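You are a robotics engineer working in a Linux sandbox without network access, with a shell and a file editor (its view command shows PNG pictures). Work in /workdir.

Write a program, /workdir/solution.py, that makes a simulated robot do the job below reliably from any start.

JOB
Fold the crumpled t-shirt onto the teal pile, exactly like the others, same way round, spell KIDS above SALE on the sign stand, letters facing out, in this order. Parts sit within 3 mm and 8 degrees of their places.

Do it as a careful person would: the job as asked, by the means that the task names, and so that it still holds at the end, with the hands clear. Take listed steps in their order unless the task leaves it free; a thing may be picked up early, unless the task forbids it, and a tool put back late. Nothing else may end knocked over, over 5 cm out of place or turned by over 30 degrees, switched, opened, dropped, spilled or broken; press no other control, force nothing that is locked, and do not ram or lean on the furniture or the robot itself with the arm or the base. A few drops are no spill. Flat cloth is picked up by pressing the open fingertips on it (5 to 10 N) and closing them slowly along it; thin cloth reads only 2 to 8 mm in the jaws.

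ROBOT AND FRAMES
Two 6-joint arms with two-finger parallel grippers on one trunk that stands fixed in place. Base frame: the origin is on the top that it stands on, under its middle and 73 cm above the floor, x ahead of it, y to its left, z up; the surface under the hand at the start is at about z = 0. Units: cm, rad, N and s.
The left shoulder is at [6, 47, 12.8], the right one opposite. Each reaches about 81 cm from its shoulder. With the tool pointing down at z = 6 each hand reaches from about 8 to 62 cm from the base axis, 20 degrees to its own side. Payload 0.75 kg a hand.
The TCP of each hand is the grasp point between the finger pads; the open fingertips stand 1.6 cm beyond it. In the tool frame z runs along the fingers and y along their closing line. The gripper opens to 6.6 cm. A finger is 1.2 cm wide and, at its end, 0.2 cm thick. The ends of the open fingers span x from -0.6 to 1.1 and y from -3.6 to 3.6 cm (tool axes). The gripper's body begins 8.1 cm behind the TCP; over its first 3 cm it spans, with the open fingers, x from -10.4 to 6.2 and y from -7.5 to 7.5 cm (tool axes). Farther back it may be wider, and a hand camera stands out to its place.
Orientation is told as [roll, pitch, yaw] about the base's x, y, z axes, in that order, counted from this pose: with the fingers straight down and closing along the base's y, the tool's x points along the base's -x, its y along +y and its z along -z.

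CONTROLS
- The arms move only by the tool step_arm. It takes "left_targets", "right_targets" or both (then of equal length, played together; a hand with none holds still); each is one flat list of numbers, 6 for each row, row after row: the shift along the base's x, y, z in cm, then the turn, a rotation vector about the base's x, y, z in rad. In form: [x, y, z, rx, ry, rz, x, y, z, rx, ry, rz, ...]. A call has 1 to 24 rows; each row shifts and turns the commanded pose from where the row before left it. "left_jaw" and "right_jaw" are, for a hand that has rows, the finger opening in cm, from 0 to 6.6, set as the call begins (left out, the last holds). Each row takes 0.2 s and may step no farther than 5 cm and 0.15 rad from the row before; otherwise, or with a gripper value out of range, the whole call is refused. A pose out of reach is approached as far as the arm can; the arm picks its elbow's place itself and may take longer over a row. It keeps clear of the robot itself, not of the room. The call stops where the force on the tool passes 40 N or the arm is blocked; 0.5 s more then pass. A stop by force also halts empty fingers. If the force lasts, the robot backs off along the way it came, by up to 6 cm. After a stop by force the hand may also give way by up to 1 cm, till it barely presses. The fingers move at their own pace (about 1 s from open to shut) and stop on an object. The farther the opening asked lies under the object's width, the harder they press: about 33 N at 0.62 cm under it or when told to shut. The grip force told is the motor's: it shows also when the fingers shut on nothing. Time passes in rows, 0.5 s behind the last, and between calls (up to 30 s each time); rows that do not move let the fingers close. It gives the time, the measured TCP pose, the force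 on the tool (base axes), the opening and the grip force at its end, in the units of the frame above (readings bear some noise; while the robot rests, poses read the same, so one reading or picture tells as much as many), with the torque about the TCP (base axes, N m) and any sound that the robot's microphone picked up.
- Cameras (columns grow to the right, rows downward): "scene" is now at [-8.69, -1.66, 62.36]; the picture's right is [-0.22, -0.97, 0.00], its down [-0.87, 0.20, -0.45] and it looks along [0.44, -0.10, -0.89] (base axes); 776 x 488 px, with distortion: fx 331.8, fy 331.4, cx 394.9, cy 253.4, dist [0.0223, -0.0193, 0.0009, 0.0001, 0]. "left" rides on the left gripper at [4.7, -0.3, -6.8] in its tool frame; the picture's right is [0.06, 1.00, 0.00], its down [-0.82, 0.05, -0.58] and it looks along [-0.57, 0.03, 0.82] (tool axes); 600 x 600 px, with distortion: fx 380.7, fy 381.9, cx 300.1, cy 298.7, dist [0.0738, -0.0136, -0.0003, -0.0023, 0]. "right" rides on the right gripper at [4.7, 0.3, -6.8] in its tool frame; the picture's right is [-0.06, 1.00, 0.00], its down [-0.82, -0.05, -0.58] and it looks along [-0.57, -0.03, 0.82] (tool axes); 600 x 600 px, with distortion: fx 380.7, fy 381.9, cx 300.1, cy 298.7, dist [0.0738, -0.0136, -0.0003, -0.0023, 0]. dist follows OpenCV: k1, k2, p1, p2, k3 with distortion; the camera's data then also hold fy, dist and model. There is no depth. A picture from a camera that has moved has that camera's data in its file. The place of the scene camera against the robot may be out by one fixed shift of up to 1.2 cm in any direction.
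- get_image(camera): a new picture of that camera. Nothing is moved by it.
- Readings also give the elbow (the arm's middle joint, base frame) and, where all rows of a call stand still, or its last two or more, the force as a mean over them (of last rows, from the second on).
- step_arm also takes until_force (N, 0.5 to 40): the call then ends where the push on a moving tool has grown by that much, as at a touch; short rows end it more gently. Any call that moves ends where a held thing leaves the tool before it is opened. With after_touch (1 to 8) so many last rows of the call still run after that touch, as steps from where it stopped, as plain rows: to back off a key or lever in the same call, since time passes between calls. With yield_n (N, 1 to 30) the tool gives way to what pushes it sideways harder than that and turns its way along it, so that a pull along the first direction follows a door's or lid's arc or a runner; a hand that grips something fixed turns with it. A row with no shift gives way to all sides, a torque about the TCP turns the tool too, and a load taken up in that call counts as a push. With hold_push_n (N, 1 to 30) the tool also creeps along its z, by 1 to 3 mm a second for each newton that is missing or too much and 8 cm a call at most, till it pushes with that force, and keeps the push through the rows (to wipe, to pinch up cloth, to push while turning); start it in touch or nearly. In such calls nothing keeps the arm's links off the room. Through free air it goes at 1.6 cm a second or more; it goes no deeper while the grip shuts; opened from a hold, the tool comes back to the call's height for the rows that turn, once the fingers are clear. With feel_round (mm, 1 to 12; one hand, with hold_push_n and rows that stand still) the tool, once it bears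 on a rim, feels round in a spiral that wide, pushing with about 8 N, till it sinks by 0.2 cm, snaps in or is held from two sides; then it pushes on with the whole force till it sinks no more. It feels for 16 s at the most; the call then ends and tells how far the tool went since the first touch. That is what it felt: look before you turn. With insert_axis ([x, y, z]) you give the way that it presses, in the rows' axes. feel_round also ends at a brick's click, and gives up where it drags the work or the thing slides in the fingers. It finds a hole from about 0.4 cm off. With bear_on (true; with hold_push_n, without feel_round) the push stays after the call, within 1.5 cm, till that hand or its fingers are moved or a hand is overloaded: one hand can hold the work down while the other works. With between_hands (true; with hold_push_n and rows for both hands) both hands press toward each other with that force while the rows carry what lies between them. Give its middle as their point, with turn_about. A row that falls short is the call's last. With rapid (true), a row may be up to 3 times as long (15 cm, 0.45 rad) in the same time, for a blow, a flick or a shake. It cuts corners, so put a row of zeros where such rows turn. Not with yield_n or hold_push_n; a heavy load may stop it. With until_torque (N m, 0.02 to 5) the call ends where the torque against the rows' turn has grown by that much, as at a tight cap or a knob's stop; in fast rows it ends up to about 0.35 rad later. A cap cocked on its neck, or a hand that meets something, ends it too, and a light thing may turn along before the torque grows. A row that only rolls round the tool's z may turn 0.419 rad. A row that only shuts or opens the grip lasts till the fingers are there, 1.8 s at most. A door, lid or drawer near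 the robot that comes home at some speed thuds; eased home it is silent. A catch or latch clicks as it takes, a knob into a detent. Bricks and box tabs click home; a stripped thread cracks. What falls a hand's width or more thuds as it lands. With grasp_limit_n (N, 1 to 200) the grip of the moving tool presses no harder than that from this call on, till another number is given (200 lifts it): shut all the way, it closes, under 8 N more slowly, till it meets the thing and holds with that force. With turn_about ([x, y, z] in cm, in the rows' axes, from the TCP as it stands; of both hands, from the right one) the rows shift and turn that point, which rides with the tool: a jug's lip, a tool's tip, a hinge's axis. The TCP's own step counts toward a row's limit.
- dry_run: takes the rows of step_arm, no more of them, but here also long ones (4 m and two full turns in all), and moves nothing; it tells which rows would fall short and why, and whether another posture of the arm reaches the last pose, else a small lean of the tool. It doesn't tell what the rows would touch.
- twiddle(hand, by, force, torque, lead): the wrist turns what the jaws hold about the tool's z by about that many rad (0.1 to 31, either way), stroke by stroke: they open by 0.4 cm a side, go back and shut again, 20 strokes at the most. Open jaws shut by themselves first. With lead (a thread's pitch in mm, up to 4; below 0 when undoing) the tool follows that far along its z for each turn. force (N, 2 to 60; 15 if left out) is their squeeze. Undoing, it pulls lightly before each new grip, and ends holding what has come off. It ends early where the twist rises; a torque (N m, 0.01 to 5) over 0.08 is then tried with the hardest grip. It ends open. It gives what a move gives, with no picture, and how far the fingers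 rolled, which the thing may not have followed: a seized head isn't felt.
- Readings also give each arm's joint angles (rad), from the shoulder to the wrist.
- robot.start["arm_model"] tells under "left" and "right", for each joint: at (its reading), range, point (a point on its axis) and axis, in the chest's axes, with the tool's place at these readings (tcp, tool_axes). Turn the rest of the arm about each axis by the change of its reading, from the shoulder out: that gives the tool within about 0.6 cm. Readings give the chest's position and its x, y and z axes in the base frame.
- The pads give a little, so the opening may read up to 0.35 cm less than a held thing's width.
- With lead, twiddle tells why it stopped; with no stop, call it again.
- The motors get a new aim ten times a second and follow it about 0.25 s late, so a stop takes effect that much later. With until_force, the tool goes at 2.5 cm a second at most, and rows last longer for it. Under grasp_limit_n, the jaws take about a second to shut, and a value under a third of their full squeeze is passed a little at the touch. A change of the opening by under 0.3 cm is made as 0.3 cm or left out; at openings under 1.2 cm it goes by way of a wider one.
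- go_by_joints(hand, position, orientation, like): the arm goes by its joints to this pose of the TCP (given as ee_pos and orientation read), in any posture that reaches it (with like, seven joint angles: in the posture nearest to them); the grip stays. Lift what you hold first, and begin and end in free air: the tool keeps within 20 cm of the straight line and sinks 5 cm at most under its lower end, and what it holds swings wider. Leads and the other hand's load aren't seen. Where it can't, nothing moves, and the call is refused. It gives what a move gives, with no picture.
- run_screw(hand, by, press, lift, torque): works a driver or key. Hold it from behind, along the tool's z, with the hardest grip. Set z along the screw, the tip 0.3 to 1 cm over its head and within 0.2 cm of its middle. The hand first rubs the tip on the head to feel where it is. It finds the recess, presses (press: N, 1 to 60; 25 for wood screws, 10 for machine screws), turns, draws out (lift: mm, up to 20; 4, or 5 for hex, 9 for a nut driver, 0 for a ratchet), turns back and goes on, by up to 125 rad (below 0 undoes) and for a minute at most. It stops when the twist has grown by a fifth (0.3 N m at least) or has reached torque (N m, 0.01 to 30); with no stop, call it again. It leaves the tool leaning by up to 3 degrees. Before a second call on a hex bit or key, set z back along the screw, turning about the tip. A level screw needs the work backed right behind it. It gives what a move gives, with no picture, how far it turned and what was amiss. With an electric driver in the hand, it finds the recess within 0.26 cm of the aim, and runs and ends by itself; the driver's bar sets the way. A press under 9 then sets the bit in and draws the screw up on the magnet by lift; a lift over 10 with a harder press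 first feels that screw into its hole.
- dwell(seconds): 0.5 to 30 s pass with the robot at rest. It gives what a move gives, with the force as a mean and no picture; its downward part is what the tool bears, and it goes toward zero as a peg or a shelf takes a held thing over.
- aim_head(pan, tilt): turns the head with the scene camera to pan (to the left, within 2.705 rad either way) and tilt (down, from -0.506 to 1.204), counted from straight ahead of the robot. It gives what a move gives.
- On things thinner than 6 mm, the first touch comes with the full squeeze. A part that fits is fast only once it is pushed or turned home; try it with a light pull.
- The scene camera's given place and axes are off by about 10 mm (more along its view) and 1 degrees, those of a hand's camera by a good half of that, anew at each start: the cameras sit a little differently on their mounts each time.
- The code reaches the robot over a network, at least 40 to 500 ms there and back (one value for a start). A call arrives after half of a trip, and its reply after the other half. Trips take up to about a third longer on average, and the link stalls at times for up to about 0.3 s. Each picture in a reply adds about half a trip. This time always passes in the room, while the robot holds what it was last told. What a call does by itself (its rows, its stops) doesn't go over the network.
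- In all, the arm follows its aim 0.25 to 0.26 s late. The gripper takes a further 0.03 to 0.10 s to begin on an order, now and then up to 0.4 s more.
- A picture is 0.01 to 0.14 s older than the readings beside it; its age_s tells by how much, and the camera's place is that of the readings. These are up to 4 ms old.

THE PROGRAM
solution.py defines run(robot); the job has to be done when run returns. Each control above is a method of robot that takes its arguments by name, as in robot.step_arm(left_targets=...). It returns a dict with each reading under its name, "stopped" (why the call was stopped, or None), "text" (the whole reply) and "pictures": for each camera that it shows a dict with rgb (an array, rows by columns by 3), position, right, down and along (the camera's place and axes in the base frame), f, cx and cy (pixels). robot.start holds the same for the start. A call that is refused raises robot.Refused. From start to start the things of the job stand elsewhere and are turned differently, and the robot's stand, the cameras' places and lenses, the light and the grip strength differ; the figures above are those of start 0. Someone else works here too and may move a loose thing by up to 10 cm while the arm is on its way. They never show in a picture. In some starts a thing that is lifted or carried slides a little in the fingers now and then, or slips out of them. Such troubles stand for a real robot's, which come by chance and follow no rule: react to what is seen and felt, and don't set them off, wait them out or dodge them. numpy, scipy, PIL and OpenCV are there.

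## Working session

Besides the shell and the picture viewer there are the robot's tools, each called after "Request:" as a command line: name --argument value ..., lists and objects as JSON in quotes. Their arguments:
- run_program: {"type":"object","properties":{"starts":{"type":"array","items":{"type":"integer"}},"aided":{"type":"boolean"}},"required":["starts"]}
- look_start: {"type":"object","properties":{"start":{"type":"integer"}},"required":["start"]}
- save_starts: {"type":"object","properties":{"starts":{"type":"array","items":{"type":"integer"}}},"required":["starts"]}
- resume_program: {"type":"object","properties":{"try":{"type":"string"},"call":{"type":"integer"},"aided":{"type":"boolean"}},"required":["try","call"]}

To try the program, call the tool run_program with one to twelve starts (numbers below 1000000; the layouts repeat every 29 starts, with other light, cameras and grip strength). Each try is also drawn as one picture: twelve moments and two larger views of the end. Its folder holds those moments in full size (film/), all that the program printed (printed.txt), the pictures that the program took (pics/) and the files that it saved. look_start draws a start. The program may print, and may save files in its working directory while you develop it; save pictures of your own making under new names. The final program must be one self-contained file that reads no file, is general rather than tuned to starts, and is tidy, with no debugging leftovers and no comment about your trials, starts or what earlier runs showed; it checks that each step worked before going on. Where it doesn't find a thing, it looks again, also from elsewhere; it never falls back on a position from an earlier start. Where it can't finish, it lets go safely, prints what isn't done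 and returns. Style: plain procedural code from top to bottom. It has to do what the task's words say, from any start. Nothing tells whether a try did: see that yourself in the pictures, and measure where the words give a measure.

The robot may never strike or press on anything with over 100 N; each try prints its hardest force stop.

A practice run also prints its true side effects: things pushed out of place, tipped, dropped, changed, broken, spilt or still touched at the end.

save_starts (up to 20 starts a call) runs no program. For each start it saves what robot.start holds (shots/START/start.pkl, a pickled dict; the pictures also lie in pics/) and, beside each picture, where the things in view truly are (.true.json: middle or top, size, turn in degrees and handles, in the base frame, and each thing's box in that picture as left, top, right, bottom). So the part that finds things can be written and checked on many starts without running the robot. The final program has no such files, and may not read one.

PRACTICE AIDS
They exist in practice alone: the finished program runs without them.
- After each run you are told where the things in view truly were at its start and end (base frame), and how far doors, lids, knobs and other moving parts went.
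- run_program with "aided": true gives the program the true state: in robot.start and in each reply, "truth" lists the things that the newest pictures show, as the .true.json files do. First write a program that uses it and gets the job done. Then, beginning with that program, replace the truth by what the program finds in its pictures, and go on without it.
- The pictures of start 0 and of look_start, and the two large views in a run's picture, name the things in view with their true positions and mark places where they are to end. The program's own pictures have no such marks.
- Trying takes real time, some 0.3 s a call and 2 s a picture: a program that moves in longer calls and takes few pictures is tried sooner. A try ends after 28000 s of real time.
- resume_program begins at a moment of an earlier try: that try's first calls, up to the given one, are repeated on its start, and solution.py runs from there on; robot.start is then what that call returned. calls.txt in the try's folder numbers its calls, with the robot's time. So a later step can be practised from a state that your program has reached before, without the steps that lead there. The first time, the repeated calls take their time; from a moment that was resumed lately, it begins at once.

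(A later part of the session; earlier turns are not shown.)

```bash
cd /workdir; mkdir -p tmp; python3 -c "
import pickle, numpy as np, cv2, json
ims=[]
for s in range(29):
    d=pickle.load(open(f'shots/{s}/start.pkl','rb'))
    im=d['pictures']['scene']['rgb'][:,:,::-1].copy()
    im=cv2.resize(im,(776,488))
    cv2.putText(im,str(s),(10,40),0,1.3,(0,255,255),2)
    ims.append(im)
ims.append(np.zeros_like(ims[0]))
for k in range(5):
    rows=[np.hstack(ims[k*6+r*2:k*6+r*2+2]) for r in range(3)]
    cv2.imwrite(f'tmp/m{k}.png',np.vstack(rows))
for s in range(29):
    t=json.load(open(f'shots/{s}/pics/000_scene.true.json'))
    d=pickle.load(open(f'shots/{s}/start.pkl','rb'))
    print(s,d['arm_model']['left']['point'][1],d['chest position'],d['pictures']['scene']['position'],d['head pan, tilt'],d['pictures']['scene']['rgb'].shape,d['pictures']['left']['rgb'].shape, d['pictures']['left']['f'])
    for th in t['things']:
        if th['name']!='letter block': print('    ',th['name'],th['centre'],th.get('size'),th.get('yaw'))
    print('    blocks',[(b['centre'],b['yaw'],b['tilt']) for b in t['things'] if b['name']=='letter block'][:12], set(tuple(b['size']) for b in t['things'] if b['name']=='letter block'))
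"
```

```text
0 [6.0, 47.0, 0.0] [0.01, 0.0, 12.81] [-8.69 -1.66 62.36] [-0.225, 1.105] (488, 776, 3) (600, 600, 3) 380.7
     teal t-shirt [30.2, 1.9, 3.0] None None
     sign stand [34.4, 29.4, 2.7] [13.6, 9.2, 5.3] 163.0
     letter tray [36.5, -33.0, 0.6] [22.0, 14.0, 1.1] -90.0
     orange shorts [56.7, -37.9, 3.6] None None
     sorting tub [56.5, -37.0, 3.0] [29.0, 22.0, 6.0] -90.0
    blocks [([39.9, -30.4, 2.0], -87.0, 0), ([33.1, -35.6, 2.0], -87.0, 0), ([39.9, -40.8, 2.0], -99.0, 0), ([33.1, -25.2, 2.0], -83.0, 0), ([27.0, -39.8, 1.5], -26.0, 0), ([39.3, -36.9, 2.0], -88.0, 0), ([33.1, -30.4, 2.0], -99.0, 0), ([39.9, -25.2, 2.0], -99.0, 0)] {(2.4, 2.2, 3.0)}
1 [6.0, 47.0, 0.0] [0.01, -0.01, 12.79] [-7.58 -1.29 63.29] [-0.152, 0.99] (488, 776, 3) (600, 600, 3) 380.7
     teal t-shirt [30.2, -3.1, 3.0] None None
     sign stand [37.5, 26.5, 2.7] [13.6, 9.2, 5.3] -90.0
     letter tray [36.5, -38.0, 0.6] [22.0, 14.0, 1.1] -90.0
     orange shorts [56.7, -42.9, 3.6] None None
    blocks [([37.1, -35.7, 2.0], -10.0, 0), ([33.1, -40.6, 2.0], -87.0, 0), ([39.9, -45.8, 2.0], -99.0, 0), ([33.1, -30.2, 2.0], -83.0, 0), ([25.1, -45.0, 1.5], -104.0, 0), ([41.1, -34.5, 2.0], 168.0, 0), ([33.1, -35.4, 2.0], -99.0, 0), ([39.9, -30.2, 2.0], -99.0, 0)] {(2.4, 2.2, 3.0)}
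2 [6.0, 47.0, 0.0] [0.0, 0.0, 12.8] [-7.04  0.1  63.75] [0.012, 0.935] (488, 776, 3) (600, 600, 3) 380.7
     teal t-shirt [32.8, -4.9, 3.0] None None
     sign stand [36.2, 26.0, 2.7] [13.6, 9.2, 5.3] -88.0
     letter tray [36.5, -38.0, 0.6] [22.0, 14.0, 1.1] -90.0
     orange shorts [56.7, -42.9, 3.6] None None
     sorting tub [56.5, -42.0, 3.0] [29.0, 22.0, 6.0] -90.0
    blocks [([38.3, -35.1, 2.0], -72.0, 0), ([33.1, -40.6, 2.0], -87.0, 0), ([39.9, -45.8, 2.0], -99.0, 0), ([33.1, -30.2, 2.0], -83.0, 0), ([25.9, -41.1, 1.5], -35.0, 0), ([37.7, -39.8, 2.0], 96.0, 0), ([33.1, -35.4, 2.0], -99.0, 0), ([39.9, -30.2, 2.0], -99.0, 0)] {(2.4, 2.2, 3.0)}
3 [6.0, 47.0, 0.0] [0.01, -0.01, 12.81] [-6.5  -1.51 64.57] [-0.157, 0.848] (488, 776, 3) (600, 600, 3) 380.7
     teal t-shirt [32.8, -4.9, 3.0] None None
     sign stand [36.2, 25.8, 2.7] [13.6, 9.2, 5.3] -87.0
     folded teal t-shirt [31.9, 46.6, 3.1] [18.9, 22.9, 2.1] -88.0
     folded teal t-shirt [32.3, 46.3, 1.0] [18.9, 22.9, 2.1] -89.0
     letter tray [36.5, -38.0, 0.6] [22.0, 14.0, 1.1] -90.0
     sorting tub [56.5, 42.0, 3.0] [29.0, 22.0, 6.0] -90.0
     orange shorts [56.7, -42.9, 3.6] None None
     sorting tub [56.5, -42.0, 3.0] [29.0, 22.0, 6.0] -90.0
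    blocks [([39.9, -35.4, 2.0], -87.0, 0), ([33.1, -40.6, 2.0], -87.0, 0), ([39.9, -45.8, 2.0], -99.0, 0), ([33.1, -30.2, 2.0], -83.0, 0), ([27.8, -43.1, 1.5], -61.0, 0), ([39.9, -40.6, 2.0], -83.0, 0), ([33.1, -35.4, 2.0], -99.0, 0), ([39.9, -30.2, 2.0], -99.0, 0)] {(2.4, 2.2, 3.0)}
4 [6.0, 47.0, 0.0] [-0.0, -0.02, 12.8] [-6.44 -1.45 64.64] [-0.15, 0.841] (488, 776, 3) (600, 600, 3) 380.7
     teal t-shirt [32.8, -9.9, 3.0] None None
     sign stand [35.6, 16.6, 2.7] [13.6, 9.2, 5.3] 31.0
     folded teal t-shirt [32.0, 41.8, 3.1] [18.9, 22.9, 2.1] -89.0
     folded teal t-shirt [32.3, 41.4, 1.0] [18.9, 22.9, 2.1] -90.0
     letter tray [36.5, -43.0, 0.6] [22.0, 14.0, 1.1] -90.0
     sorting tub [59.9, 34.8, 3.0] [29.0, 22.0, 6.0] -92.0
     orange shorts [56.7, -47.9, 3.6] None None
     sorting tub [56.5, -47.0, 3.0] [29.0, 22.0, 6.0] -90.0
    blocks [([39.9, -40.4, 2.0], -87.0, 0), ([33.1, -45.6, 2.0], -87.0, 0), ([39.9, -50.8, 2.0], -99.0, 0), ([33.1, -35.2, 2.0], -83.0, 0), ([24.9, -48.5, 1.5], 22.0, 0), ([37.1, -45.5, 2.0], -132.0, 0), ([31.6, -40.3, 2.0], -120.0, 0), ([39.9, -35.2, 2.0], -99.0, 0)] {(2.4, 2.2, 3.0)}
5 [6.0, 47.0, 0.0] [-0.01, 0.01, 12.8] [-6.34  0.3  64.64] [0.031, 0.841] (488, 776, 3) (600, 600, 3) 380.7
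     teal t-shirt [30.2, 1.9, 3.0] None None
     sign stand [37.5, 30.7, 2.7] [13.6, 9.2, 5.3] -96.0
     letter tray [36.5, -33.0, 0.6] [22.0, 14.0, 1.1] -90.0
     orange shorts [56.7, -37.9, 3.6] None None
     sorting tub [56.5, -37.0, 3.0] [29.0, 22.0, 6.0] -90.0
    blocks [([39.9, -30.4, 2.0], -87.0, 0), ([31.5, -35.2, 2.0], 96.0, 0), ([39.9, -40.8, 2.0], -99.0, 0), ([33.1, -25.2, 2.0], -83.0, 0), ([33.1, -40.8, 2.0], -83.0, 0), ([39.9, -35.6, 2.0], -83.0, 0), ([33.1, -30.4, 2.0], -99.0, 0), ([39.9, -25.2, 2.0], -99.0, 0)] {(2.4, 2.2, 3.0)}
6 [6.0, 47.0, 0.0] [0.0, -0.02, 12.81] [-8.45 -2.74 62.82] [-0.347, 1.045] (488, 776, 3) (600, 600, 3) 380.7
     teal t-shirt [32.8, -9.9, 3.0] None None
     sign stand [33.5, 22.6, 2.7] [13.6, 9.2, 5.3] -178.0
     folded teal t-shirt [31.7, 41.2, 3.1] [18.9, 22.9, 2.1] -85.0
     folded teal t-shirt [32.1, 41.0, 1.0] [18.9, 22.9, 2.1] -87.0
     sorting tub [61.2, 32.3, 3.0] [29.0, 22.0, 6.0] -95.0
     letter tray [36.5, -43.0, 0.6] [22.0, 14.0, 1.1] -90.0
    blocks [([39.9, -40.4, 2.0], -87.0, 0), ([33.1, -45.6, 2.0], -87.0, 0), ([39.9, -50.8, 2.0], -99.0, 0), ([33.1, -35.2, 2.0], -83.0, 0), ([25.1, -48.3, 1.5], 51.0, 0), ([39.9, -45.6, 2.0], -83.0, 0), ([33.1, -40.4, 2.0], -99.0, 0), ([39.9, -35.2, 2.0], -99.0, 0)] {(2.4, 2.2, 3.0)}
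7 [6.0, 47.0, 0.0] [-0.02, -0.01, 12.8] [-8.33 -0.38 62.52] [-0.049, 1.084] (488, 776, 3) (600, 600, 3) 380.7
     teal t-shirt [30.2, -8.1, 3.0] None None
     sign stand [31.8, 18.2, 2.7] [13.6, 9.2, 5.3] -34.0
     folded teal t-shirt [32.3, 42.5, 3.1] [18.9, 22.9, 2.1] -89.0
     folded teal t-shirt [32.5, 42.1, 1.0] [18.9, 22.9, 2.1] -90.0
     sorting tub [60.3, 36.1, 3.0] [29.0, 22.0, 6.0] -95.0
     letter tray [36.5, -43.0, 0.6] [22.0, 14.0, 1.1] -90.0
     orange shorts [56.7, -47.9, 3.6] None None
    blocks [([37.7, -41.7, 2.0], 80.0, 0), ([33.1, -45.6, 2.0], -87.0, 0), ([39.9, -50.8, 2.0], -99.0, 0), ([33.1, -35.2, 2.0], -83.0, 0), ([25.7, -50.7, 1.5], -174.0, 0), ([39.9, -45.6, 2.0], -83.0, 0), ([33.1, -40.4, 2.0], -99.0, 0), ([39.9, -35.2, 2.0], -99.0, 0)] {(2.4, 2.2, 3.0)}
8 [6.0, 47.0, 0.0] [0.01, -0.0, 12.8] [-7.94 -0.83 62.88] [-0.101, 1.038] (488, 776, 3) (600, 600, 3) 380.7
     teal t-shirt [30.2, -3.1, 3.0] None None
     sign stand [37.5, 26.5, 2.7] [13.6, 9.2, 5.3] -90.0
     letter tray [35.8, -36.1, 0.6] [22.0, 14.0, 1.1] -85.0
     orange shorts [56.7, -42.9, 3.6] None None
     sorting tub [56.5, -42.0, 3.0] [29.0, 22.0, 6.0] -90.0
    blocks [([38.9, -33.2, 2.0], -82.0, 0), ([32.7, -39.0, 2.0], -82.0, 0), ([39.9, -43.5, 2.0], -94.0, 0), ([31.7, -28.7, 2.0], -78.0, 0), ([24.6, -42.0, 1.5], 103.0, 0), ([39.4, -38.4, 2.0], -78.0, 0), ([32.2, -33.8, 2.0], -94.0, 0), ([38.4, -28.0, 2.0], -94.0, 0)] {(2.4, 2.2, 3.0)}
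9 [6.0, 47.0, 0.0] [-0.0, 0.01, 12.81] [-6.67 -1.46 64.34] [-0.155, 0.873] (488, 776, 3) (600, 600, 3) 380.7
     teal t-shirt [30.2, -3.1, 3.0] None None
     sign stand [32.6, 25.3, 2.7] [13.6, 9.2, 5.3] -70.0
     letter tray [36.5, -38.0, 0.6] [22.0, 14.0, 1.1] -90.0
     orange shorts [56.7, -42.9, 3.6] None None
     sorting tub [56.5, -42.0, 3.0] [29.0, 22.0, 6.0] -90.0
    blocks [([39.9, -35.4, 2.0], -87.0, 0), ([33.1, -40.6, 2.0], -87.0, 0), ([39.9, -45.8, 2.0], -99.0, 0), ([33.1, -30.2, 2.0], -83.0, 0), ([25.6, -36.3, 1.5], 43.0, 0), ([39.9, -40.6, 2.0], -83.0, 0), ([33.1, -35.4, 2.0], -99.0, 0), ([39.9, -30.2, 2.0], -99.0, 0)] {(2.4, 2.2, 3.0)}
10 [6.0, 47.0, 0.0] [-0.01, 0.01, 12.82] [-8.62 -0.74 62.31] [-0.099, 1.112] (488, 776, 3) (600, 600, 3) 380.7
     teal t-shirt [30.2, 1.9, 3.0] None None
     sign stand [35.3, 30.7, 2.7] [13.6, 9.2, 5.3] -79.0
     letter tray [36.5, -33.0, 0.6] [22.0, 14.0, 1.1] -90.0
     orange shorts [56.7, -37.9, 3.6] None None
     sorting tub [56.5, -37.0, 3.0] [29.0, 22.0, 6.0] -90.0
    blocks [([39.9, -30.4, 2.0], -87.0, 0), ([33.1, -35.6, 2.0], -87.0, 0), ([39.9, -40.8, 2.0], -99.0, 0), ([33.1, -25.2, 2.0], -83.0, 0), ([25.6, -35.7, 1.5], 48.0, 0), ([39.9, -35.6, 2.0], -83.0, 0), ([31.5, -30.7, 2.0], -23.0, 0), ([39.9, -25.2, 2.0], -99.0, 0)] {(2.4, 2.2, 3.0)}
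11 [6.0, 47.0, 0.0] [-0.0, 0.01, 12.81] [-7.52  0.31 63.25] [0.037, 0.993] (488, 776, 3) (600, 600, 3) 380.7
     teal t-shirt [30.2, 1.9, 3.0] None None
     sign stand [37.8, 27.8, 2.7] [13.6, 9.2, 5.3] 92.0
     letter tray [36.5, -33.0, 0.6] [22.0, 14.0, 1.1] -90.0
     sorting tub [57.3, 37.5, 3.0] [29.0, 22.0, 6.0] -90.0
    blocks [([39.9, -30.4, 2.0], -87.0, 0), ([33.1, -35.6, 2.0], -87.0, 0), ([39.9, -40.8, 2.0], -99.0, 0), ([33.1, -25.2, 2.0], -83.0, 0), ([25.6, -32.3, 1.5], -73.0, 0), ([39.9, -35.6, 2.0], -83.0, 0), ([34.6, -31.1, 2.0], 84.0, 0), ([39.9, -25.2, 2.0], -99.0, 0)] {(2.4, 2.2, 3.0)}
12 [6.0, 47.0, 0.0] [0.01, 0.01, 12.81] [-6.120e+00  6.000e-02  6.493e+01] [0.007, 0.81] (488, 776, 3) (600, 600, 3) 380.7
     teal t-shirt [30.2, 1.9, 3.0] None None
     sign stand [36.2, 28.7, 2.7] [13.6, 9.2, 5.3] 173.0
     letter tray [36.5, -33.0, 0.6] [22.0, 14.0, 1.1] -90.0
     orange shorts [56.7, -37.9, 3.6] None None
     sorting tub [56.5, -37.0, 3.0] [29.0, 22.0, 6.0] -90.0
    blocks [([39.9, -30.4, 2.0], -87.0, 0), ([33.1, -35.6, 2.0], -87.0, 0), ([39.9, -40.8, 2.0], -99.0, 0), ([33.1, -25.2, 2.0], -83.0, 0), ([26.5, -33.1, 1.5], -10.0, 0), ([39.9, -35.6, 2.0], -83.0, 0), ([33.1, -30.4, 2.0], -99.0, 0), ([39.9, -25.2, 2.0], -99.0, 0)] {(2.4, 2.2, 3.0)}
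13 [6.0, 47.0, 0.0] [0.0, 0.02, 12.81] [-8.85 -1.96 62.3 ] [-0.267, 1.114] (488, 776, 3) (600, 600, 3) 380.7
     teal t-shirt [30.2, -3.1, 3.0] None None
     sign stand [34.5, 23.2, 2.7] [13.6, 9.2, 5.3] -134.0
     folded teal t-shirt [32.1, 45.9, 3.1] [18.9, 22.9, 2.1] -94.0
     folded teal t-shirt [32.3, 45.0, 1.0] [18.9, 22.9, 2.1] -96.0
     letter tray [36.5, -38.0, 0.6] [22.0, 14.0, 1.1] -90.0
     sorting tub [59.6, 36.6, 3.0] [29.0, 22.0, 6.0] -87.0
     orange shorts [56.7, -42.9, 3.6] None None
     sorting tub [56.5, -42.0, 3.0] [29.0, 22.0, 6.0] -90.0
    blocks [([39.9, -35.4, 2.0], -87.0, 0), ([33.1, -40.6, 2.0], -87.0, 0), ([39.9, -45.8, 2.0], -99.0, 0), ([33.1, -30.2, 2.0], -83.0, 0), ([25.3, -38.2, 1.5], -114.0, 0), ([39.9, -40.6, 2.0], -83.0, 0), ([33.1, -35.4, 2.0], -99.0, 0), ([39.9, -30.2, 2.0], -99.0, 0)] {(2.4, 2.2, 3.0)}
14 [6.0, 47.0, 0.0] [-0.01, 0.01, 12.81] [-8.77  0.57 62.18] [0.079, 1.129] (488, 776, 3) (600, 600, 3) 380.7
     teal t-shirt [30.2, 1.9, 3.0] None None
     sign stand [33.4, 31.4, 2.7] [13.6, 9.2, 5.3] -91.0
     letter tray [36.5, -33.0, 0.6] [22.0, 14.0, 1.1] -90.0
     orange shorts [56.7, -37.9, 3.6] None None
     sorting tub [56.5, -37.0, 3.0] [29.0, 22.0, 6.0] -90.0
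    blocks [([39.9, -30.4, 2.0], -87.0, 0), ([35.4, -36.5, 2.0], -107.0, 0), ([39.9, -40.8, 2.0], -99.0, 0), ([33.1, -25.2, 2.0], -83.0, 0), ([33.1, -40.8, 2.0], -83.0, 0), ([39.9, -35.6, 2.0], -83.0, 0), ([36.0, -31.4, 2.0], -85.0, 0), ([39.9, -25.2, 2.0], -99.0, 0)] {(2.4, 2.2, 3.0)}
15 [6.0, 47.0, 0.0] [0.02, 0.01, 12.79] [-6.79 -0.08 64.06] [-0.009, 0.902] (488, 776, 3) (600, 600, 3) 380.7
     teal t-shirt [32.8, -4.9, 3.0] None None
     sign stand [34.7, 24.8, 2.7] [13.6, 9.2, 5.3] -9.0
     letter tray [36.5, -38.0, 0.6] [22.0, 14.0, 1.1] -90.0
     orange shorts [56.7, -42.9, 3.6] None None
     sorting tub [56.5, -42.0, 3.0] [29.0, 22.0, 6.0] -90.0
     sorting tub [58.2, 32.0, 3.0] [29.0, 22.0, 6.0] -96.0
    blocks [([41.2, -34.6, 2.0], -32.0, 0), ([33.1, -40.6, 2.0], -87.0, 0), ([39.9, -45.8, 2.0], -99.0, 0), ([33.1, -30.2, 2.0], -83.0, 0), ([25.4, -36.2, 1.5], -174.0, 0), ([40.7, -39.2, 2.0], -110.0, 0), ([33.1, -35.4, 2.0], -99.0, 0), ([39.9, -30.2, 2.0], -99.0, 0)] {(2.4, 2.2, 3.0)}
16 [6.0, 47.0, 0.0] [0.01, 0.02, 12.81] [-8.63 -2.3  62.54] [-0.302, 1.08] (488, 776, 3) (600, 600, 3) 380.7
     teal t-shirt [32.8, -9.9, 3.0] None None
     sign stand [32.7, 20.8, 2.7] [13.6, 9.2, 5.3] -10.0
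     folded teal t-shirt [32.1, 41.2, 3.1] [18.9, 22.9, 2.1] -89.0
     folded teal t-shirt [32.4, 40.8, 1.0] [18.9, 22.9, 2.1] -90.0
     letter tray [35.1, -41.4, 0.6] [22.0, 14.0, 1.1] -90.0
     orange shorts [56.7, -47.9, 3.6] None None
     sorting tub [58.0, 33.0, 3.0] [29.0, 22.0, 6.0] -93.0
     sorting tub [56.5, -47.0, 3.0] [29.0, 22.0, 6.0] -90.0
    blocks [([38.5, -38.8, 2.0], -87.0, 0), ([31.7, -44.0, 2.0], -87.0, 0), ([38.6, -49.2, 2.0], -99.0, 0), ([31.7, -33.6, 2.0], -83.0, 0), ([26.4, -44.6, 1.5], 115.0, 0), ([35.8, -43.5, 2.0], 44.0, 0), ([31.7, -38.8, 2.0], -99.0, 0), ([38.5, -33.6, 2.0], -99.0, 0)] {(2.4, 2.2, 3.0)}
17 [6.0, 47.0, 0.0] [-0.0, 0.0, 12.8] [-7.54  1.37 63.34] [0.161, 0.983] (488, 776, 3) (600, 600, 3) 380.7
     teal t-shirt [30.2, 1.9, 3.0] None None
     sign stand [37.5, 31.5, 2.7] [13.6, 9.2, 5.3] -90.0
     letter tray [36.5, -33.0, 0.6] [22.0, 14.0, 1.1] -90.0
     orange shorts [56.7, -37.9, 3.6] None None
     sorting tub [56.5, -37.0, 3.0] [29.0, 22.0, 6.0] -90.0
    blocks [([39.9, -30.4, 2.0], -87.0, 0), ([35.7, -34.1, 2.0], 2.0, 0), ([39.9, -40.8, 2.0], -99.0, 0), ([33.1, -25.2, 2.0], -83.0, 0), ([33.1, -40.8, 2.0], -83.0, 0), ([39.9, -35.6, 2.0], -83.0, 0), ([33.1, -30.4, 2.0], -99.0, 0), ([39.9, -25.2, 2.0], -99.0, 0)] {(2.4, 2.2, 3.0)}
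18 [6.0, 47.0, 0.0] [-0.0, 0.02, 12.78] [-6.7  -2.07 64.44] [-0.22, 0.862] (488, 776, 3) (600, 600, 3) 380.7
     teal t-shirt [30.2, -8.1, 3.0] None None
     sign stand [34.7, 16.5, 2.7] [13.6, 9.2, 5.3] 3.0
     folded teal t-shirt [31.3, 40.5, 3.1] [18.9, 22.9, 2.1] -81.0
     folded teal t-shirt [31.7, 40.6, 1.0] [18.9, 22.9, 2.1] -82.0
     sorting tub [58.6, 36.0, 3.0] [29.0, 22.0, 6.0] -90.0
     letter tray [36.5, -43.0, 0.6] [22.0, 14.0, 1.1] -90.0
    blocks [([39.9, -40.4, 2.0], -87.0, 0), ([33.1, -45.6, 2.0], -87.0, 0), ([39.9, -50.8, 2.0], -99.0, 0), ([33.1, -35.2, 2.0], -83.0, 0), ([26.8, -43.9, 1.5], 32.0, 0), ([39.9, -45.6, 2.0], -83.0, 0), ([33.1, -40.4, 2.0], -99.0, 0), ([39.9, -35.2, 2.0], -99.0, 0)] {(2.4, 2.2, 3.0)}
19 [6.0, 47.0, 0.0] [-0.0, 0.01, 12.81] [-6.21 -0.56 64.83] [-0.056, 0.822] (488, 776, 3) (600, 600, 3) 380.7
     teal t-shirt [30.2, 1.9, 3.0] None None
     sign stand [36.5, 28.6, 2.7] [13.6, 9.2, 5.3] 110.0
     letter tray [35.4, -34.4, 0.6] [22.0, 14.0, 1.1] -94.0
     orange shorts [56.7, -37.9, 3.6] None None
     sorting tub [56.5, -37.0, 3.0] [29.0, 22.0, 6.0] -90.0
    blocks [([39.0, -32.1, 2.0], -91.0, 0), ([31.8, -36.8, 2.0], -91.0, 0), ([38.2, -42.5, 2.0], -103.0, 0), ([32.6, -26.4, 2.0], -87.0, 0), ([24.8, -36.0, 1.5], -82.0, 0), ([38.6, -37.3, 2.0], -87.0, 0), ([35.0, -31.4, 2.0], 39.0, 0), ([39.4, -26.9, 2.0], -103.0, 0)] {(2.4, 2.2, 3.0)}
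20 [6.0, 47.0, 0.0] [-0.01, -0.01, 12.82] [-8.8  -0.75 62.16] [-0.103, 1.133] (488, 776, 3) (600, 600, 3) 380.7
     teal t-shirt [27.8, -4.9, 3.0] None None
     sign stand [32.5, 26.5, 2.7] [13.6, 9.2, 5.3] -90.0
     letter tray [31.5, -38.0, 0.6] [22.0, 14.0, 1.1] -90.0
     orange shorts [51.7, -42.9, 3.6] None None
     sorting tub [51.5, -42.0, 3.0] [29.0, 22.0, 6.0] -90.0
    blocks [([34.9, -35.4, 2.0], -87.0, 0), ([28.1, -40.6, 2.0], -87.0, 0), ([34.9, -45.8, 2.0], -99.0, 0), ([28.1, -30.2, 2.0], -83.0, 0), ([20.2, -36.5, 1.5], 123.0, 0), ([34.9, -40.6, 2.0], -83.0, 0), ([28.1, -35.4, 2.0], -99.0, 0), ([34.9, -30.2, 2.0], -99.0, 0)] {(2.4, 2.2, 3.0)}
21 [6.0, 47.0, 0.0] [-0.0, -0.0, 12.8] [-7.43 -0.89 63.38] [-0.103, 0.979] (488, 776, 3) (600, 600, 3) 380.7
     teal t-shirt [30.2, 1.9, 3.0] None None
     sign stand [37.5, 31.5, 2.7] [13.6, 9.2, 5.3] -90.0
     letter tray [36.5, -33.0, 0.6] [22.0, 14.0, 1.1] -90.0
     orange shorts [56.7, -37.9, 3.6] None None
     sorting tub [56.5, -37.0, 3.0] [29.0, 22.0, 6.0] -90.0
    blocks [([39.9, -30.4, 2.0], -87.0, 0), ([33.1, -35.6, 2.0], -87.0, 0), ([39.9, -40.8, 2.0], -99.0, 0), ([33.1, -25.2, 2.0], -83.0, 0), ([25.2, -32.1, 1.5], 20.0, 0), ([39.9, -35.6, 2.0], -83.0, 0), ([33.1, -30.4, 2.0], -99.0, 0), ([39.9, -25.2, 2.0], -99.0, 0)] {(2.4, 2.2, 3.0)}
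22 [6.0, 47.0, 0.0] [0.02, -0.02, 12.81] [-8.89  0.15 62.06] [0.021, 1.145] (488, 776, 3) (600, 600, 3) 380.7
     teal t-shirt [30.2, 1.9, 3.0] None None
     sign stand [34.1, 31.1, 2.7] [13.6, 9.2, 5.3] -95.0
     letter tray [36.4, -33.2, 0.6] [22.0, 14.0, 1.1] -92.0
     orange shorts [56.7, -37.9, 3.6] None None
     sorting tub [56.5, -37.0, 3.0] [29.0, 22.0, 6.0] -90.0
    blocks [([39.9, -30.7, 2.0], -89.0, 0), ([32.9, -35.7, 2.0], -89.0, 0), ([39.5, -41.1, 2.0], -101.0, 0), ([33.3, -25.3, 2.0], -85.0, 0), ([26.1, -33.6, 1.5], 100.0, 0), ([39.7, -35.9, 2.0], -85.0, 0), ([33.1, -30.5, 2.0], -101.0, 0), ([40.1, -25.6, 2.0], -101.0, 0)] {(2.4, 2.2, 3.0)}
23 [6.0, 47.0, 0.0] [0.0, 0.01, 12.8] [-8.69  0.71 62.25] [0.096, 1.121] (488, 776, 3) (600, 600, 3) 380.7
     teal t-shirt [30.2, 1.9, 3.0] None None
     sign stand [32.2, 29.9, 2.7] [13.6, 9.2, 5.3] -16.0
     letter tray [36.5, -33.0, 0.6] [22.0, 14.0, 1.1] -90.0
     orange shorts [56.7, -37.9, 3.6] None None
     sorting tub [56.5, -37.0, 3.0] [29.0, 22.0, 6.0] -90.0
     sorting tub [59.8, 39.8, 3.0] [29.0, 22.0, 6.0] -80.0
    blocks [([39.9, -30.4, 2.0], -87.0, 0), ([33.1, -35.6, 2.0], -87.0, 0), ([39.9, -40.8, 2.0], -99.0, 0), ([33.1, -25.2, 2.0], -83.0, 0), ([26.2, -34.0, 1.5], -130.0, 0), ([39.9, -35.6, 2.0], -83.0, 0), ([33.1, -30.4, 2.0], -99.0, 0), ([39.9, -25.2, 2.0], -99.0, 0)] {(2.4, 2.2, 3.0)}
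24 [6.0, 47.0, 0.0] [0.0, -0.0, 12.8] [-8.78 -1.23 62.23] [-0.169, 1.122] (488, 776, 3) (600, 600, 3) 380.7
     teal t-shirt [32.8, -9.9, 3.0] None None
     sign stand [35.5, 20.9, 2.7] [13.6, 9.2, 5.3] -5.0
     folded teal t-shirt [32.5, 41.0, 3.1] [18.9, 22.9, 2.1] -82.0
     letter tray [35.7, -41.6, 0.6] [22.0, 14.0, 1.1] -88.0
     folded teal t-shirt [33.0, 41.1, 1.0] [18.9, 22.9, 2.1] -84.0
     orange shorts [56.7, -47.9, 3.6] None None
     sorting tub [56.5, -47.0, 3.0] [29.0, 22.0, 6.0] -90.0
     sorting tub [62.4, 32.4, 3.0] [29.0, 22.0, 6.0] -92.0
    blocks [([39.1, -38.9, 2.0], -85.0, 0), ([32.4, -44.3, 2.0], -85.0, 0), ([39.4, -49.3, 2.0], -97.0, 0), ([32.1, -33.9, 2.0], -81.0, 0), ([32.6, -49.5, 2.0], -81.0, 0), ([39.2, -44.1, 2.0], -81.0, 0), ([34.4, -38.5, 2.0], 129.0, 0), ([38.9, -33.7, 2.0], -97.0, 0)] {(2.4, 2.2, 3.0)}
25 [6.0, 47.0, 0.0] [-0.01, -0.01, 12.79] [-6.3  -0.09 64.67] [-0.009, 0.838] (488, 776, 3) (600, 600, 3) 380.7
     teal t-shirt [30.2, 1.9, 3.0] None None
     sign stand [39.6, 25.2, 2.7] [13.6, 9.2, 5.3] -4.0
     letter tray [36.5, -33.0, 0.6] [22.0, 14.0, 1.1] -90.0
     orange shorts [56.7, -37.9, 3.6] None None
     sorting tub [56.5, -37.0, 3.0] [29.0, 22.0, 6.0] -90.0
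    blocks [([39.9, -30.4, 2.0], -87.0, 0), ([33.1, -35.6, 2.0], -87.0, 0), ([39.9, -40.8, 2.0], -99.0, 0), ([33.1, -25.2, 2.0], -83.0, 0), ([25.2, -34.1, 1.5], -5.0, 0), ([39.9, -35.6, 2.0], -83.0, 0), ([33.1, -30.4, 2.0], -99.0, 0), ([39.9, -25.2, 2.0], -99.0, 0)] {(2.4, 2.2, 3.0)}
26 [6.0, 47.0, 0.0] [0.01, -0.02, 12.79] [-7.82 -1.16 63.02] [-0.14, 1.021] (488, 776, 3) (600, 600, 3) 380.7
     teal t-shirt [32.8, -9.9, 3.0] None None
     sign stand [33.2, 17.3, 2.7] [13.6, 9.2, 5.3] -117.0
     folded teal t-shirt [31.2, 39.7, 3.1] [18.9, 22.9, 2.1] -93.0
     letter tray [36.5, -43.0, 0.6] [22.0, 14.0, 1.1] -90.0
     folded teal t-shirt [31.4, 38.9, 1.0] [18.9, 22.9, 2.1] -95.0
     orange shorts [56.7, -47.9, 3.6] None None
     sorting tub [56.5, -47.0, 3.0] [29.0, 22.0, 6.0] -90.0
     sorting tub [60.8, 36.2, 3.0] [29.0, 22.0, 6.0] -84.0
    blocks [([39.9, -40.4, 2.0], -87.0, 0), ([31.8, -46.5, 2.0], -101.0, 0), ([39.9, -50.8, 2.0], -99.0, 0), ([33.1, -35.2, 2.0], -83.0, 0), ([25.7, -51.0, 1.5], -146.0, 0), ([39.9, -45.6, 2.0], -83.0, 0), ([32.1, -41.3, 2.0], 122.0, 0), ([39.9, -35.2, 2.0], -99.0, 0)] {(2.4, 2.2, 3.0)}
27 [6.0, 47.0, 0.0] [-0.01, 0.01, 12.8] [-6.760e+00  5.000e-02  6.408e+01] [0.005, 0.901] (488, 776, 3) (600, 600, 3) 380.7
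     teal t-shirt [30.2, 1.9, 3.0] None None
     sign stand [35.5, 27.9, 2.7] [13.6, 9.2, 5.3] 146.0
     letter tray [36.1, -32.6, 0.6] [22.0, 14.0, 1.1] -88.0
     orange shorts [56.7, -37.9, 3.6] None None
     sorting tub [56.5, -37.0, 3.0] [29.0, 22.0, 6.0] -90.0
    blocks [([39.4, -29.9, 2.0], -85.0, 0), ([32.8, -35.3, 2.0], -85.0, 0), ([39.7, -40.3, 2.0], -97.0, 0), ([32.5, -24.9, 2.0], -81.0, 0), ([32.9, -40.5, 2.0], -81.0, 0), ([39.6, -35.1, 2.0], -81.0, 0), ([32.6, -30.1, 2.0], -97.0, 0), ([39.3, -24.7, 2.0], -97.0, 0)] {(2.4, 2.2, 3.0)}
28 [6.0, 47.0, 0.0] [0.01, 0.01, 12.8] [-7.5  -2.55 63.66] [-0.291, 0.946] (488, 776, 3) (600, 600, 3) 380.7
     teal t-shirt [30.2, -8.1, 3.0] None None
     sign stand [33.4, 18.8, 2.7] [13.6, 9.2, 5.3] -150.0
     folded teal t-shirt [33.2, 40.6, 3.1] [18.9, 22.9, 2.1] -92.0
     folded teal t-shirt [33.4, 39.9, 1.0] [18.9, 22.9, 2.1] -93.0
     sorting tub [60.1, 34.8, 3.0] [29.0, 22.0, 6.0] -94.0
     letter tray [36.5, -43.0, 0.6] [22.0, 14.0, 1.1] -90.0
     orange shorts [56.7, -47.9, 3.6] None None
     sorting tub [56.5, -47.0, 3.0] [29.0, 22.0, 6.0] -90.0
    blocks [([37.6, -39.9, 2.0], 37.0, 0), ([35.9, -44.8, 2.0], 63.0, 0), ([39.9, -50.8, 2.0], -99.0, 0), ([33.1, -35.2, 2.0], -83.0, 0), ([24.8, -49.8, 1.5], -142.0, 0), ([39.9, -45.6, 2.0], -83.0, 0), ([33.1, -40.4, 2.0], -99.0, 0), ([39.9, -35.2, 2.0], -99.0, 0)] {(2.4, 2.2, 3.0)}
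```

View /workdir/tmp/m0.png

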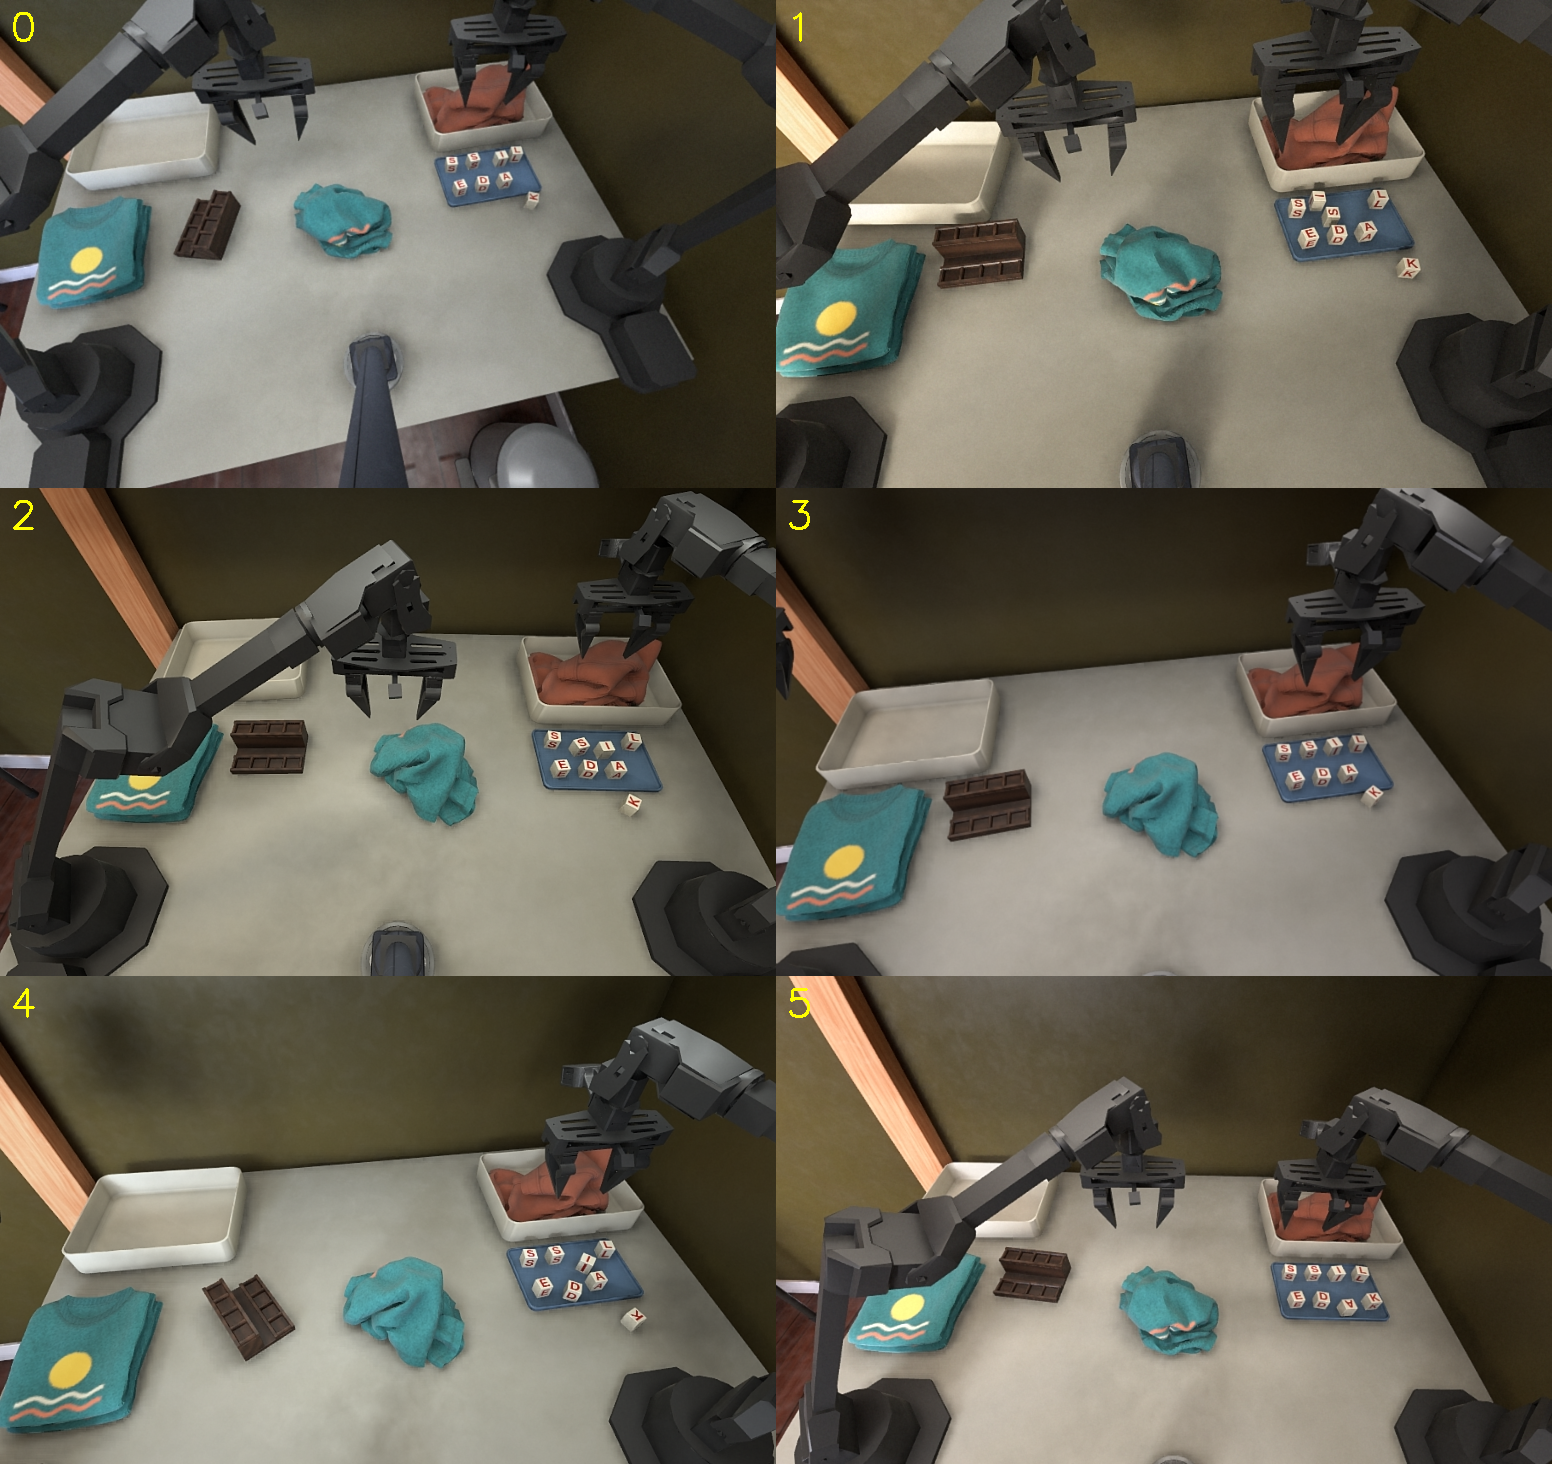

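```bash
cd /workdir; cat > tmp/common.py <<'EOF'
import pickle, numpy as np, cv2, json
def Kd(p):
    return np.array([[p['f'],0,p['cx']],[0,p.get('fy',p['f']),p['cy']],[0,0,1.]]), np.array(p.get('dist',[0]*5),float)
def project(p,P):
    P=np.asarray(P,float).reshape(-1,3)
    R=np.array([p['right'],p['down'],p['along']],float)
    c=(P-np.array(p['position']))@R.T
    x=c[:,0]/c[:,2];y=c[:,1]/c[:,2]
    k1,k2,p1,p2,k3=p['dist']
    r2=x*x+y*y;rad=1+k1*r2+k2*r2*r2+k3*r2**3
    xd=x*rad+2*p1*x*y+p2*(r2+2*x*x);yd=y*rad+p1*(r2+2*y*y)+2*p2*x*y
    return np.stack([p['f']*xd+p['cx'],p['fy']*yd+p['cy']],1)
def ortho(p,x0,x1,y0,y1,res=0.2,z=0):
    xs=np.arange(x1,x0,-res);ys=np.arange(y1,y0,-res)
    X,Y=np.meshgrid(xs,ys,indexing='ij')
    uv=project(p,np.stack([X.ravel(),Y.ravel(),np.full(X.size,z)],1)).reshape(*X.shape,2).astype(np.float32)
    return cv2.remap(np.ascontiguousarray(p['rgb']),uv[...,0],uv[...,1],cv2.INTER_CUBIC)
def loadpic(path):
    p=json.load(open(path+'.json'));p['rgb']=cv2.imread(path+'.png')[:,:,::-1].copy()
    for k in ['position','right','down','along','dist']: p[k]=np.array(p[k],float)
    return p
def save(name,im): cv2.imwrite('/workdir/tmp/'+name+'.png',np.ascontiguousarray(im[:,:,::-1]) if im.ndim==3 else im)
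def grid(ims,n):
    ims=list(ims)
    while len(ims)%n: ims.append(np.zeros_like(ims[0]))
    return np.vstack([np.hstack(ims[i:i+n]) for i in range(0,len(ims),n)])
EOF
cd tmp; python3 -c "
from common import *
ims=[]
for s in range(29):
    d=pickle.load(open(f'../shots/{s}/start.pkl','rb'))
    im=ortho(d['pictures']['scene'],-10,78,-65,68,0.43)
    cv2.putText(im,str(s),(10,30),0,1,(255,255,0),2)
    ims.append(im)
save('m',grid(ims,5))
seen={}
for s in range(29):
    t=json.load(open(f'../shots/{s}/pics/000_scene.true.json'))
    for th in t['things']:
        if th['name']=='teal t-shirt':
            c=np.array(th['centre']);c[2]=0
            seen.setdefault(str(np.round(np.array(th['own_corners'])-c,1).tolist())+str(np.round(np.array(th['neck'])-c,1))+str(th['top_z']),[]).append(s)
for k,v in seen.items(): print(k,v)
"
```

```text
[[0.8, -7.1, 0.2], [0.2, -1.6, 0.1], [10.2, 3.6, 0.1], [-7.5, -6.0, 0.1]][2.7 8.7 0.4]9.8 [0, 1, 5, 7, 8, 9, 10, 11, 12, 13, 14, 17, 18, 19, 21, 22, 23, 25, 27, 28]
[[-0.8, 7.1, 0.2], [-0.2, 1.6, 0.1], [-10.2, -3.6, 0.1], [7.5, 6.0, 0.1]][-2.7 -8.7  0.4]9.8 [2, 3, 4, 6, 15, 16, 20, 24, 26]
```

View /workdir/tmp/m.png

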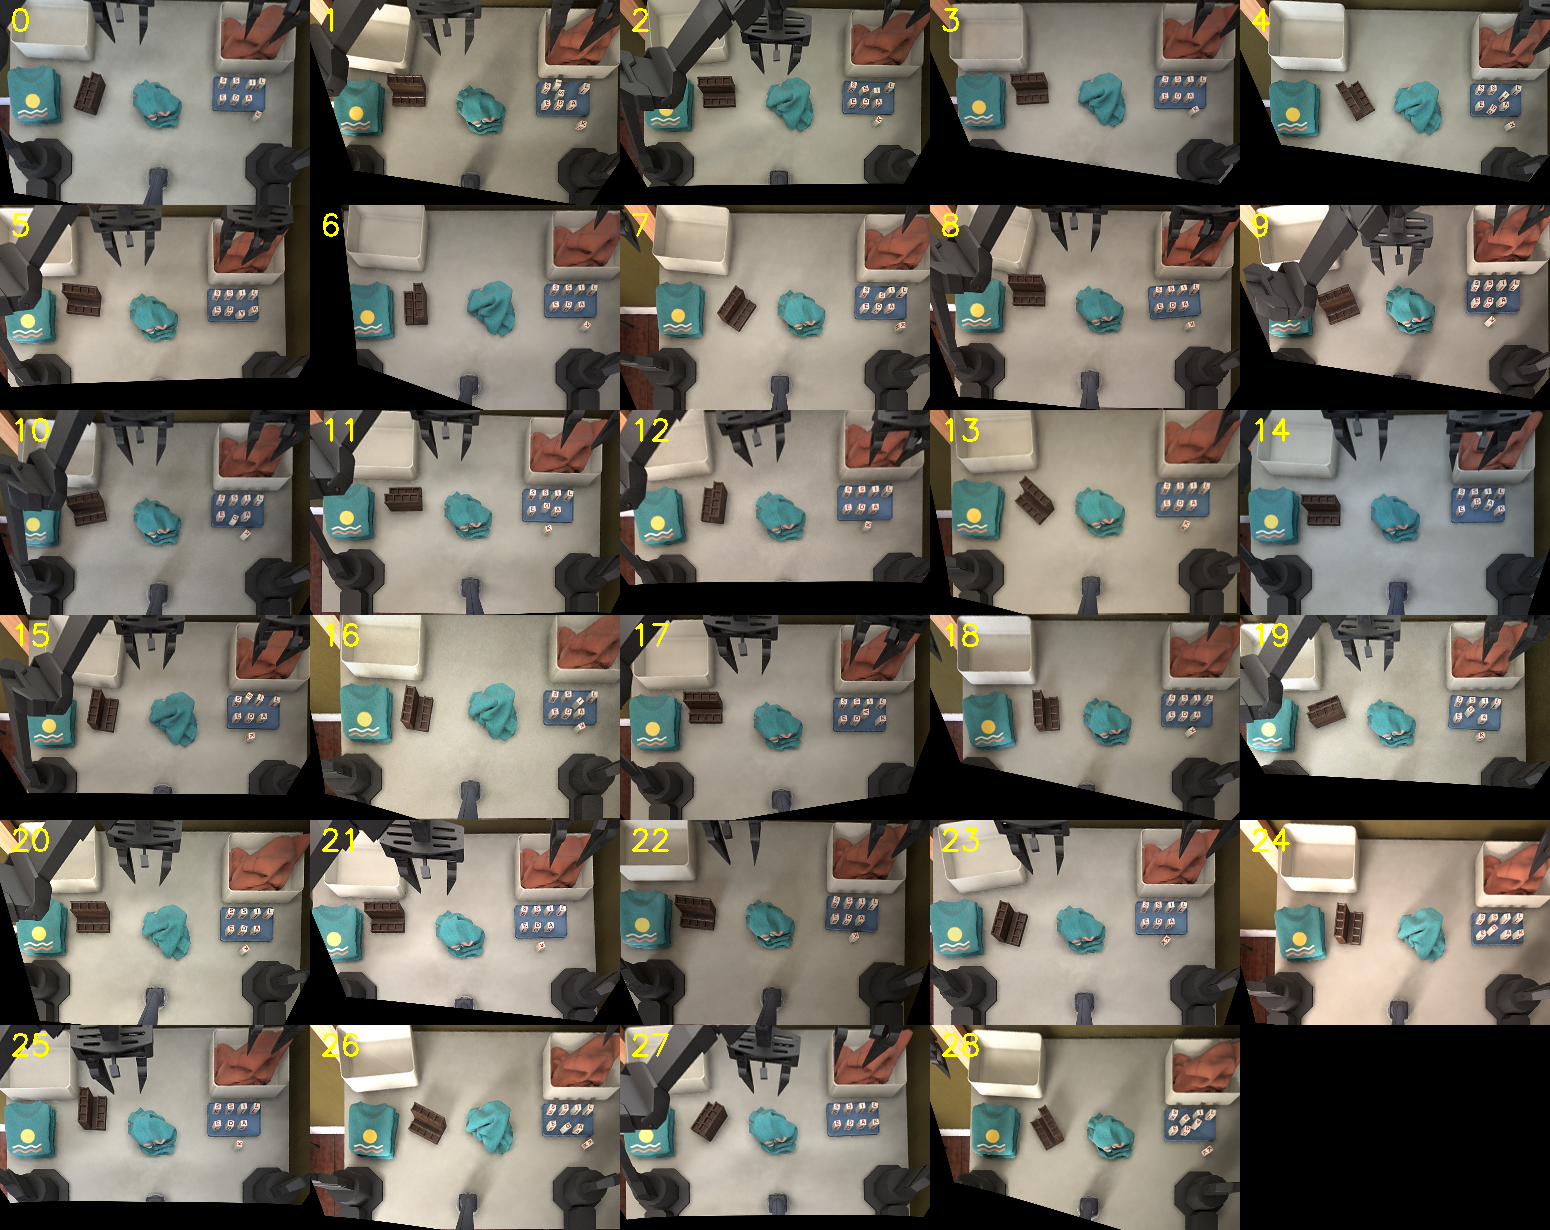

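Request:
look_start --start 4

```text
t: 0.0
left_ee_pos: [39.64, 47.1, 25.6]
left_orientation: [0.0, 0.014, 0.0]
left_wrist_force: [-0.3, 0.1, -0.6]
left_ft_torque: [0.0, 0.0, -0.03]
left_width: 6.61
left_finger_force: 0.0
left_joint angles: [-0.002, -0.065, 0.0, 1.553, 0.0, 1.667, -0.003]
left_elbow: [9.98, 47.03, 43.09]
right_ee_pos: [34.21, -34.57, 26.15]
right_orientation: [-0.005, 0.009, 0.002]
right_wrist_force: [-0.8, 0.8, 0.7]
right_ft_torque: [0.02, -0.03, 0.01]
right_width: 6.61
right_finger_force: 0.1
right_joint angles: [0.415, -0.157, 0.0, 1.635, -0.002, 1.674, 0.412]
right_elbow: [7.11, -46.51, 43.4]
chest position: [-0.0, -0.02, 12.8]
chest axes: [[1.0, 0.0, 0.0], [0.0, 1.0, 0.0], [0.0, 0.0, 1.0]]
head pan, tilt: [-0.15, 0.841]
pictures: runs/003_start4/pics/000_scene.png, runs/003_start4/pics/000_right.png, runs/003_start4/pics/000_left.png
```

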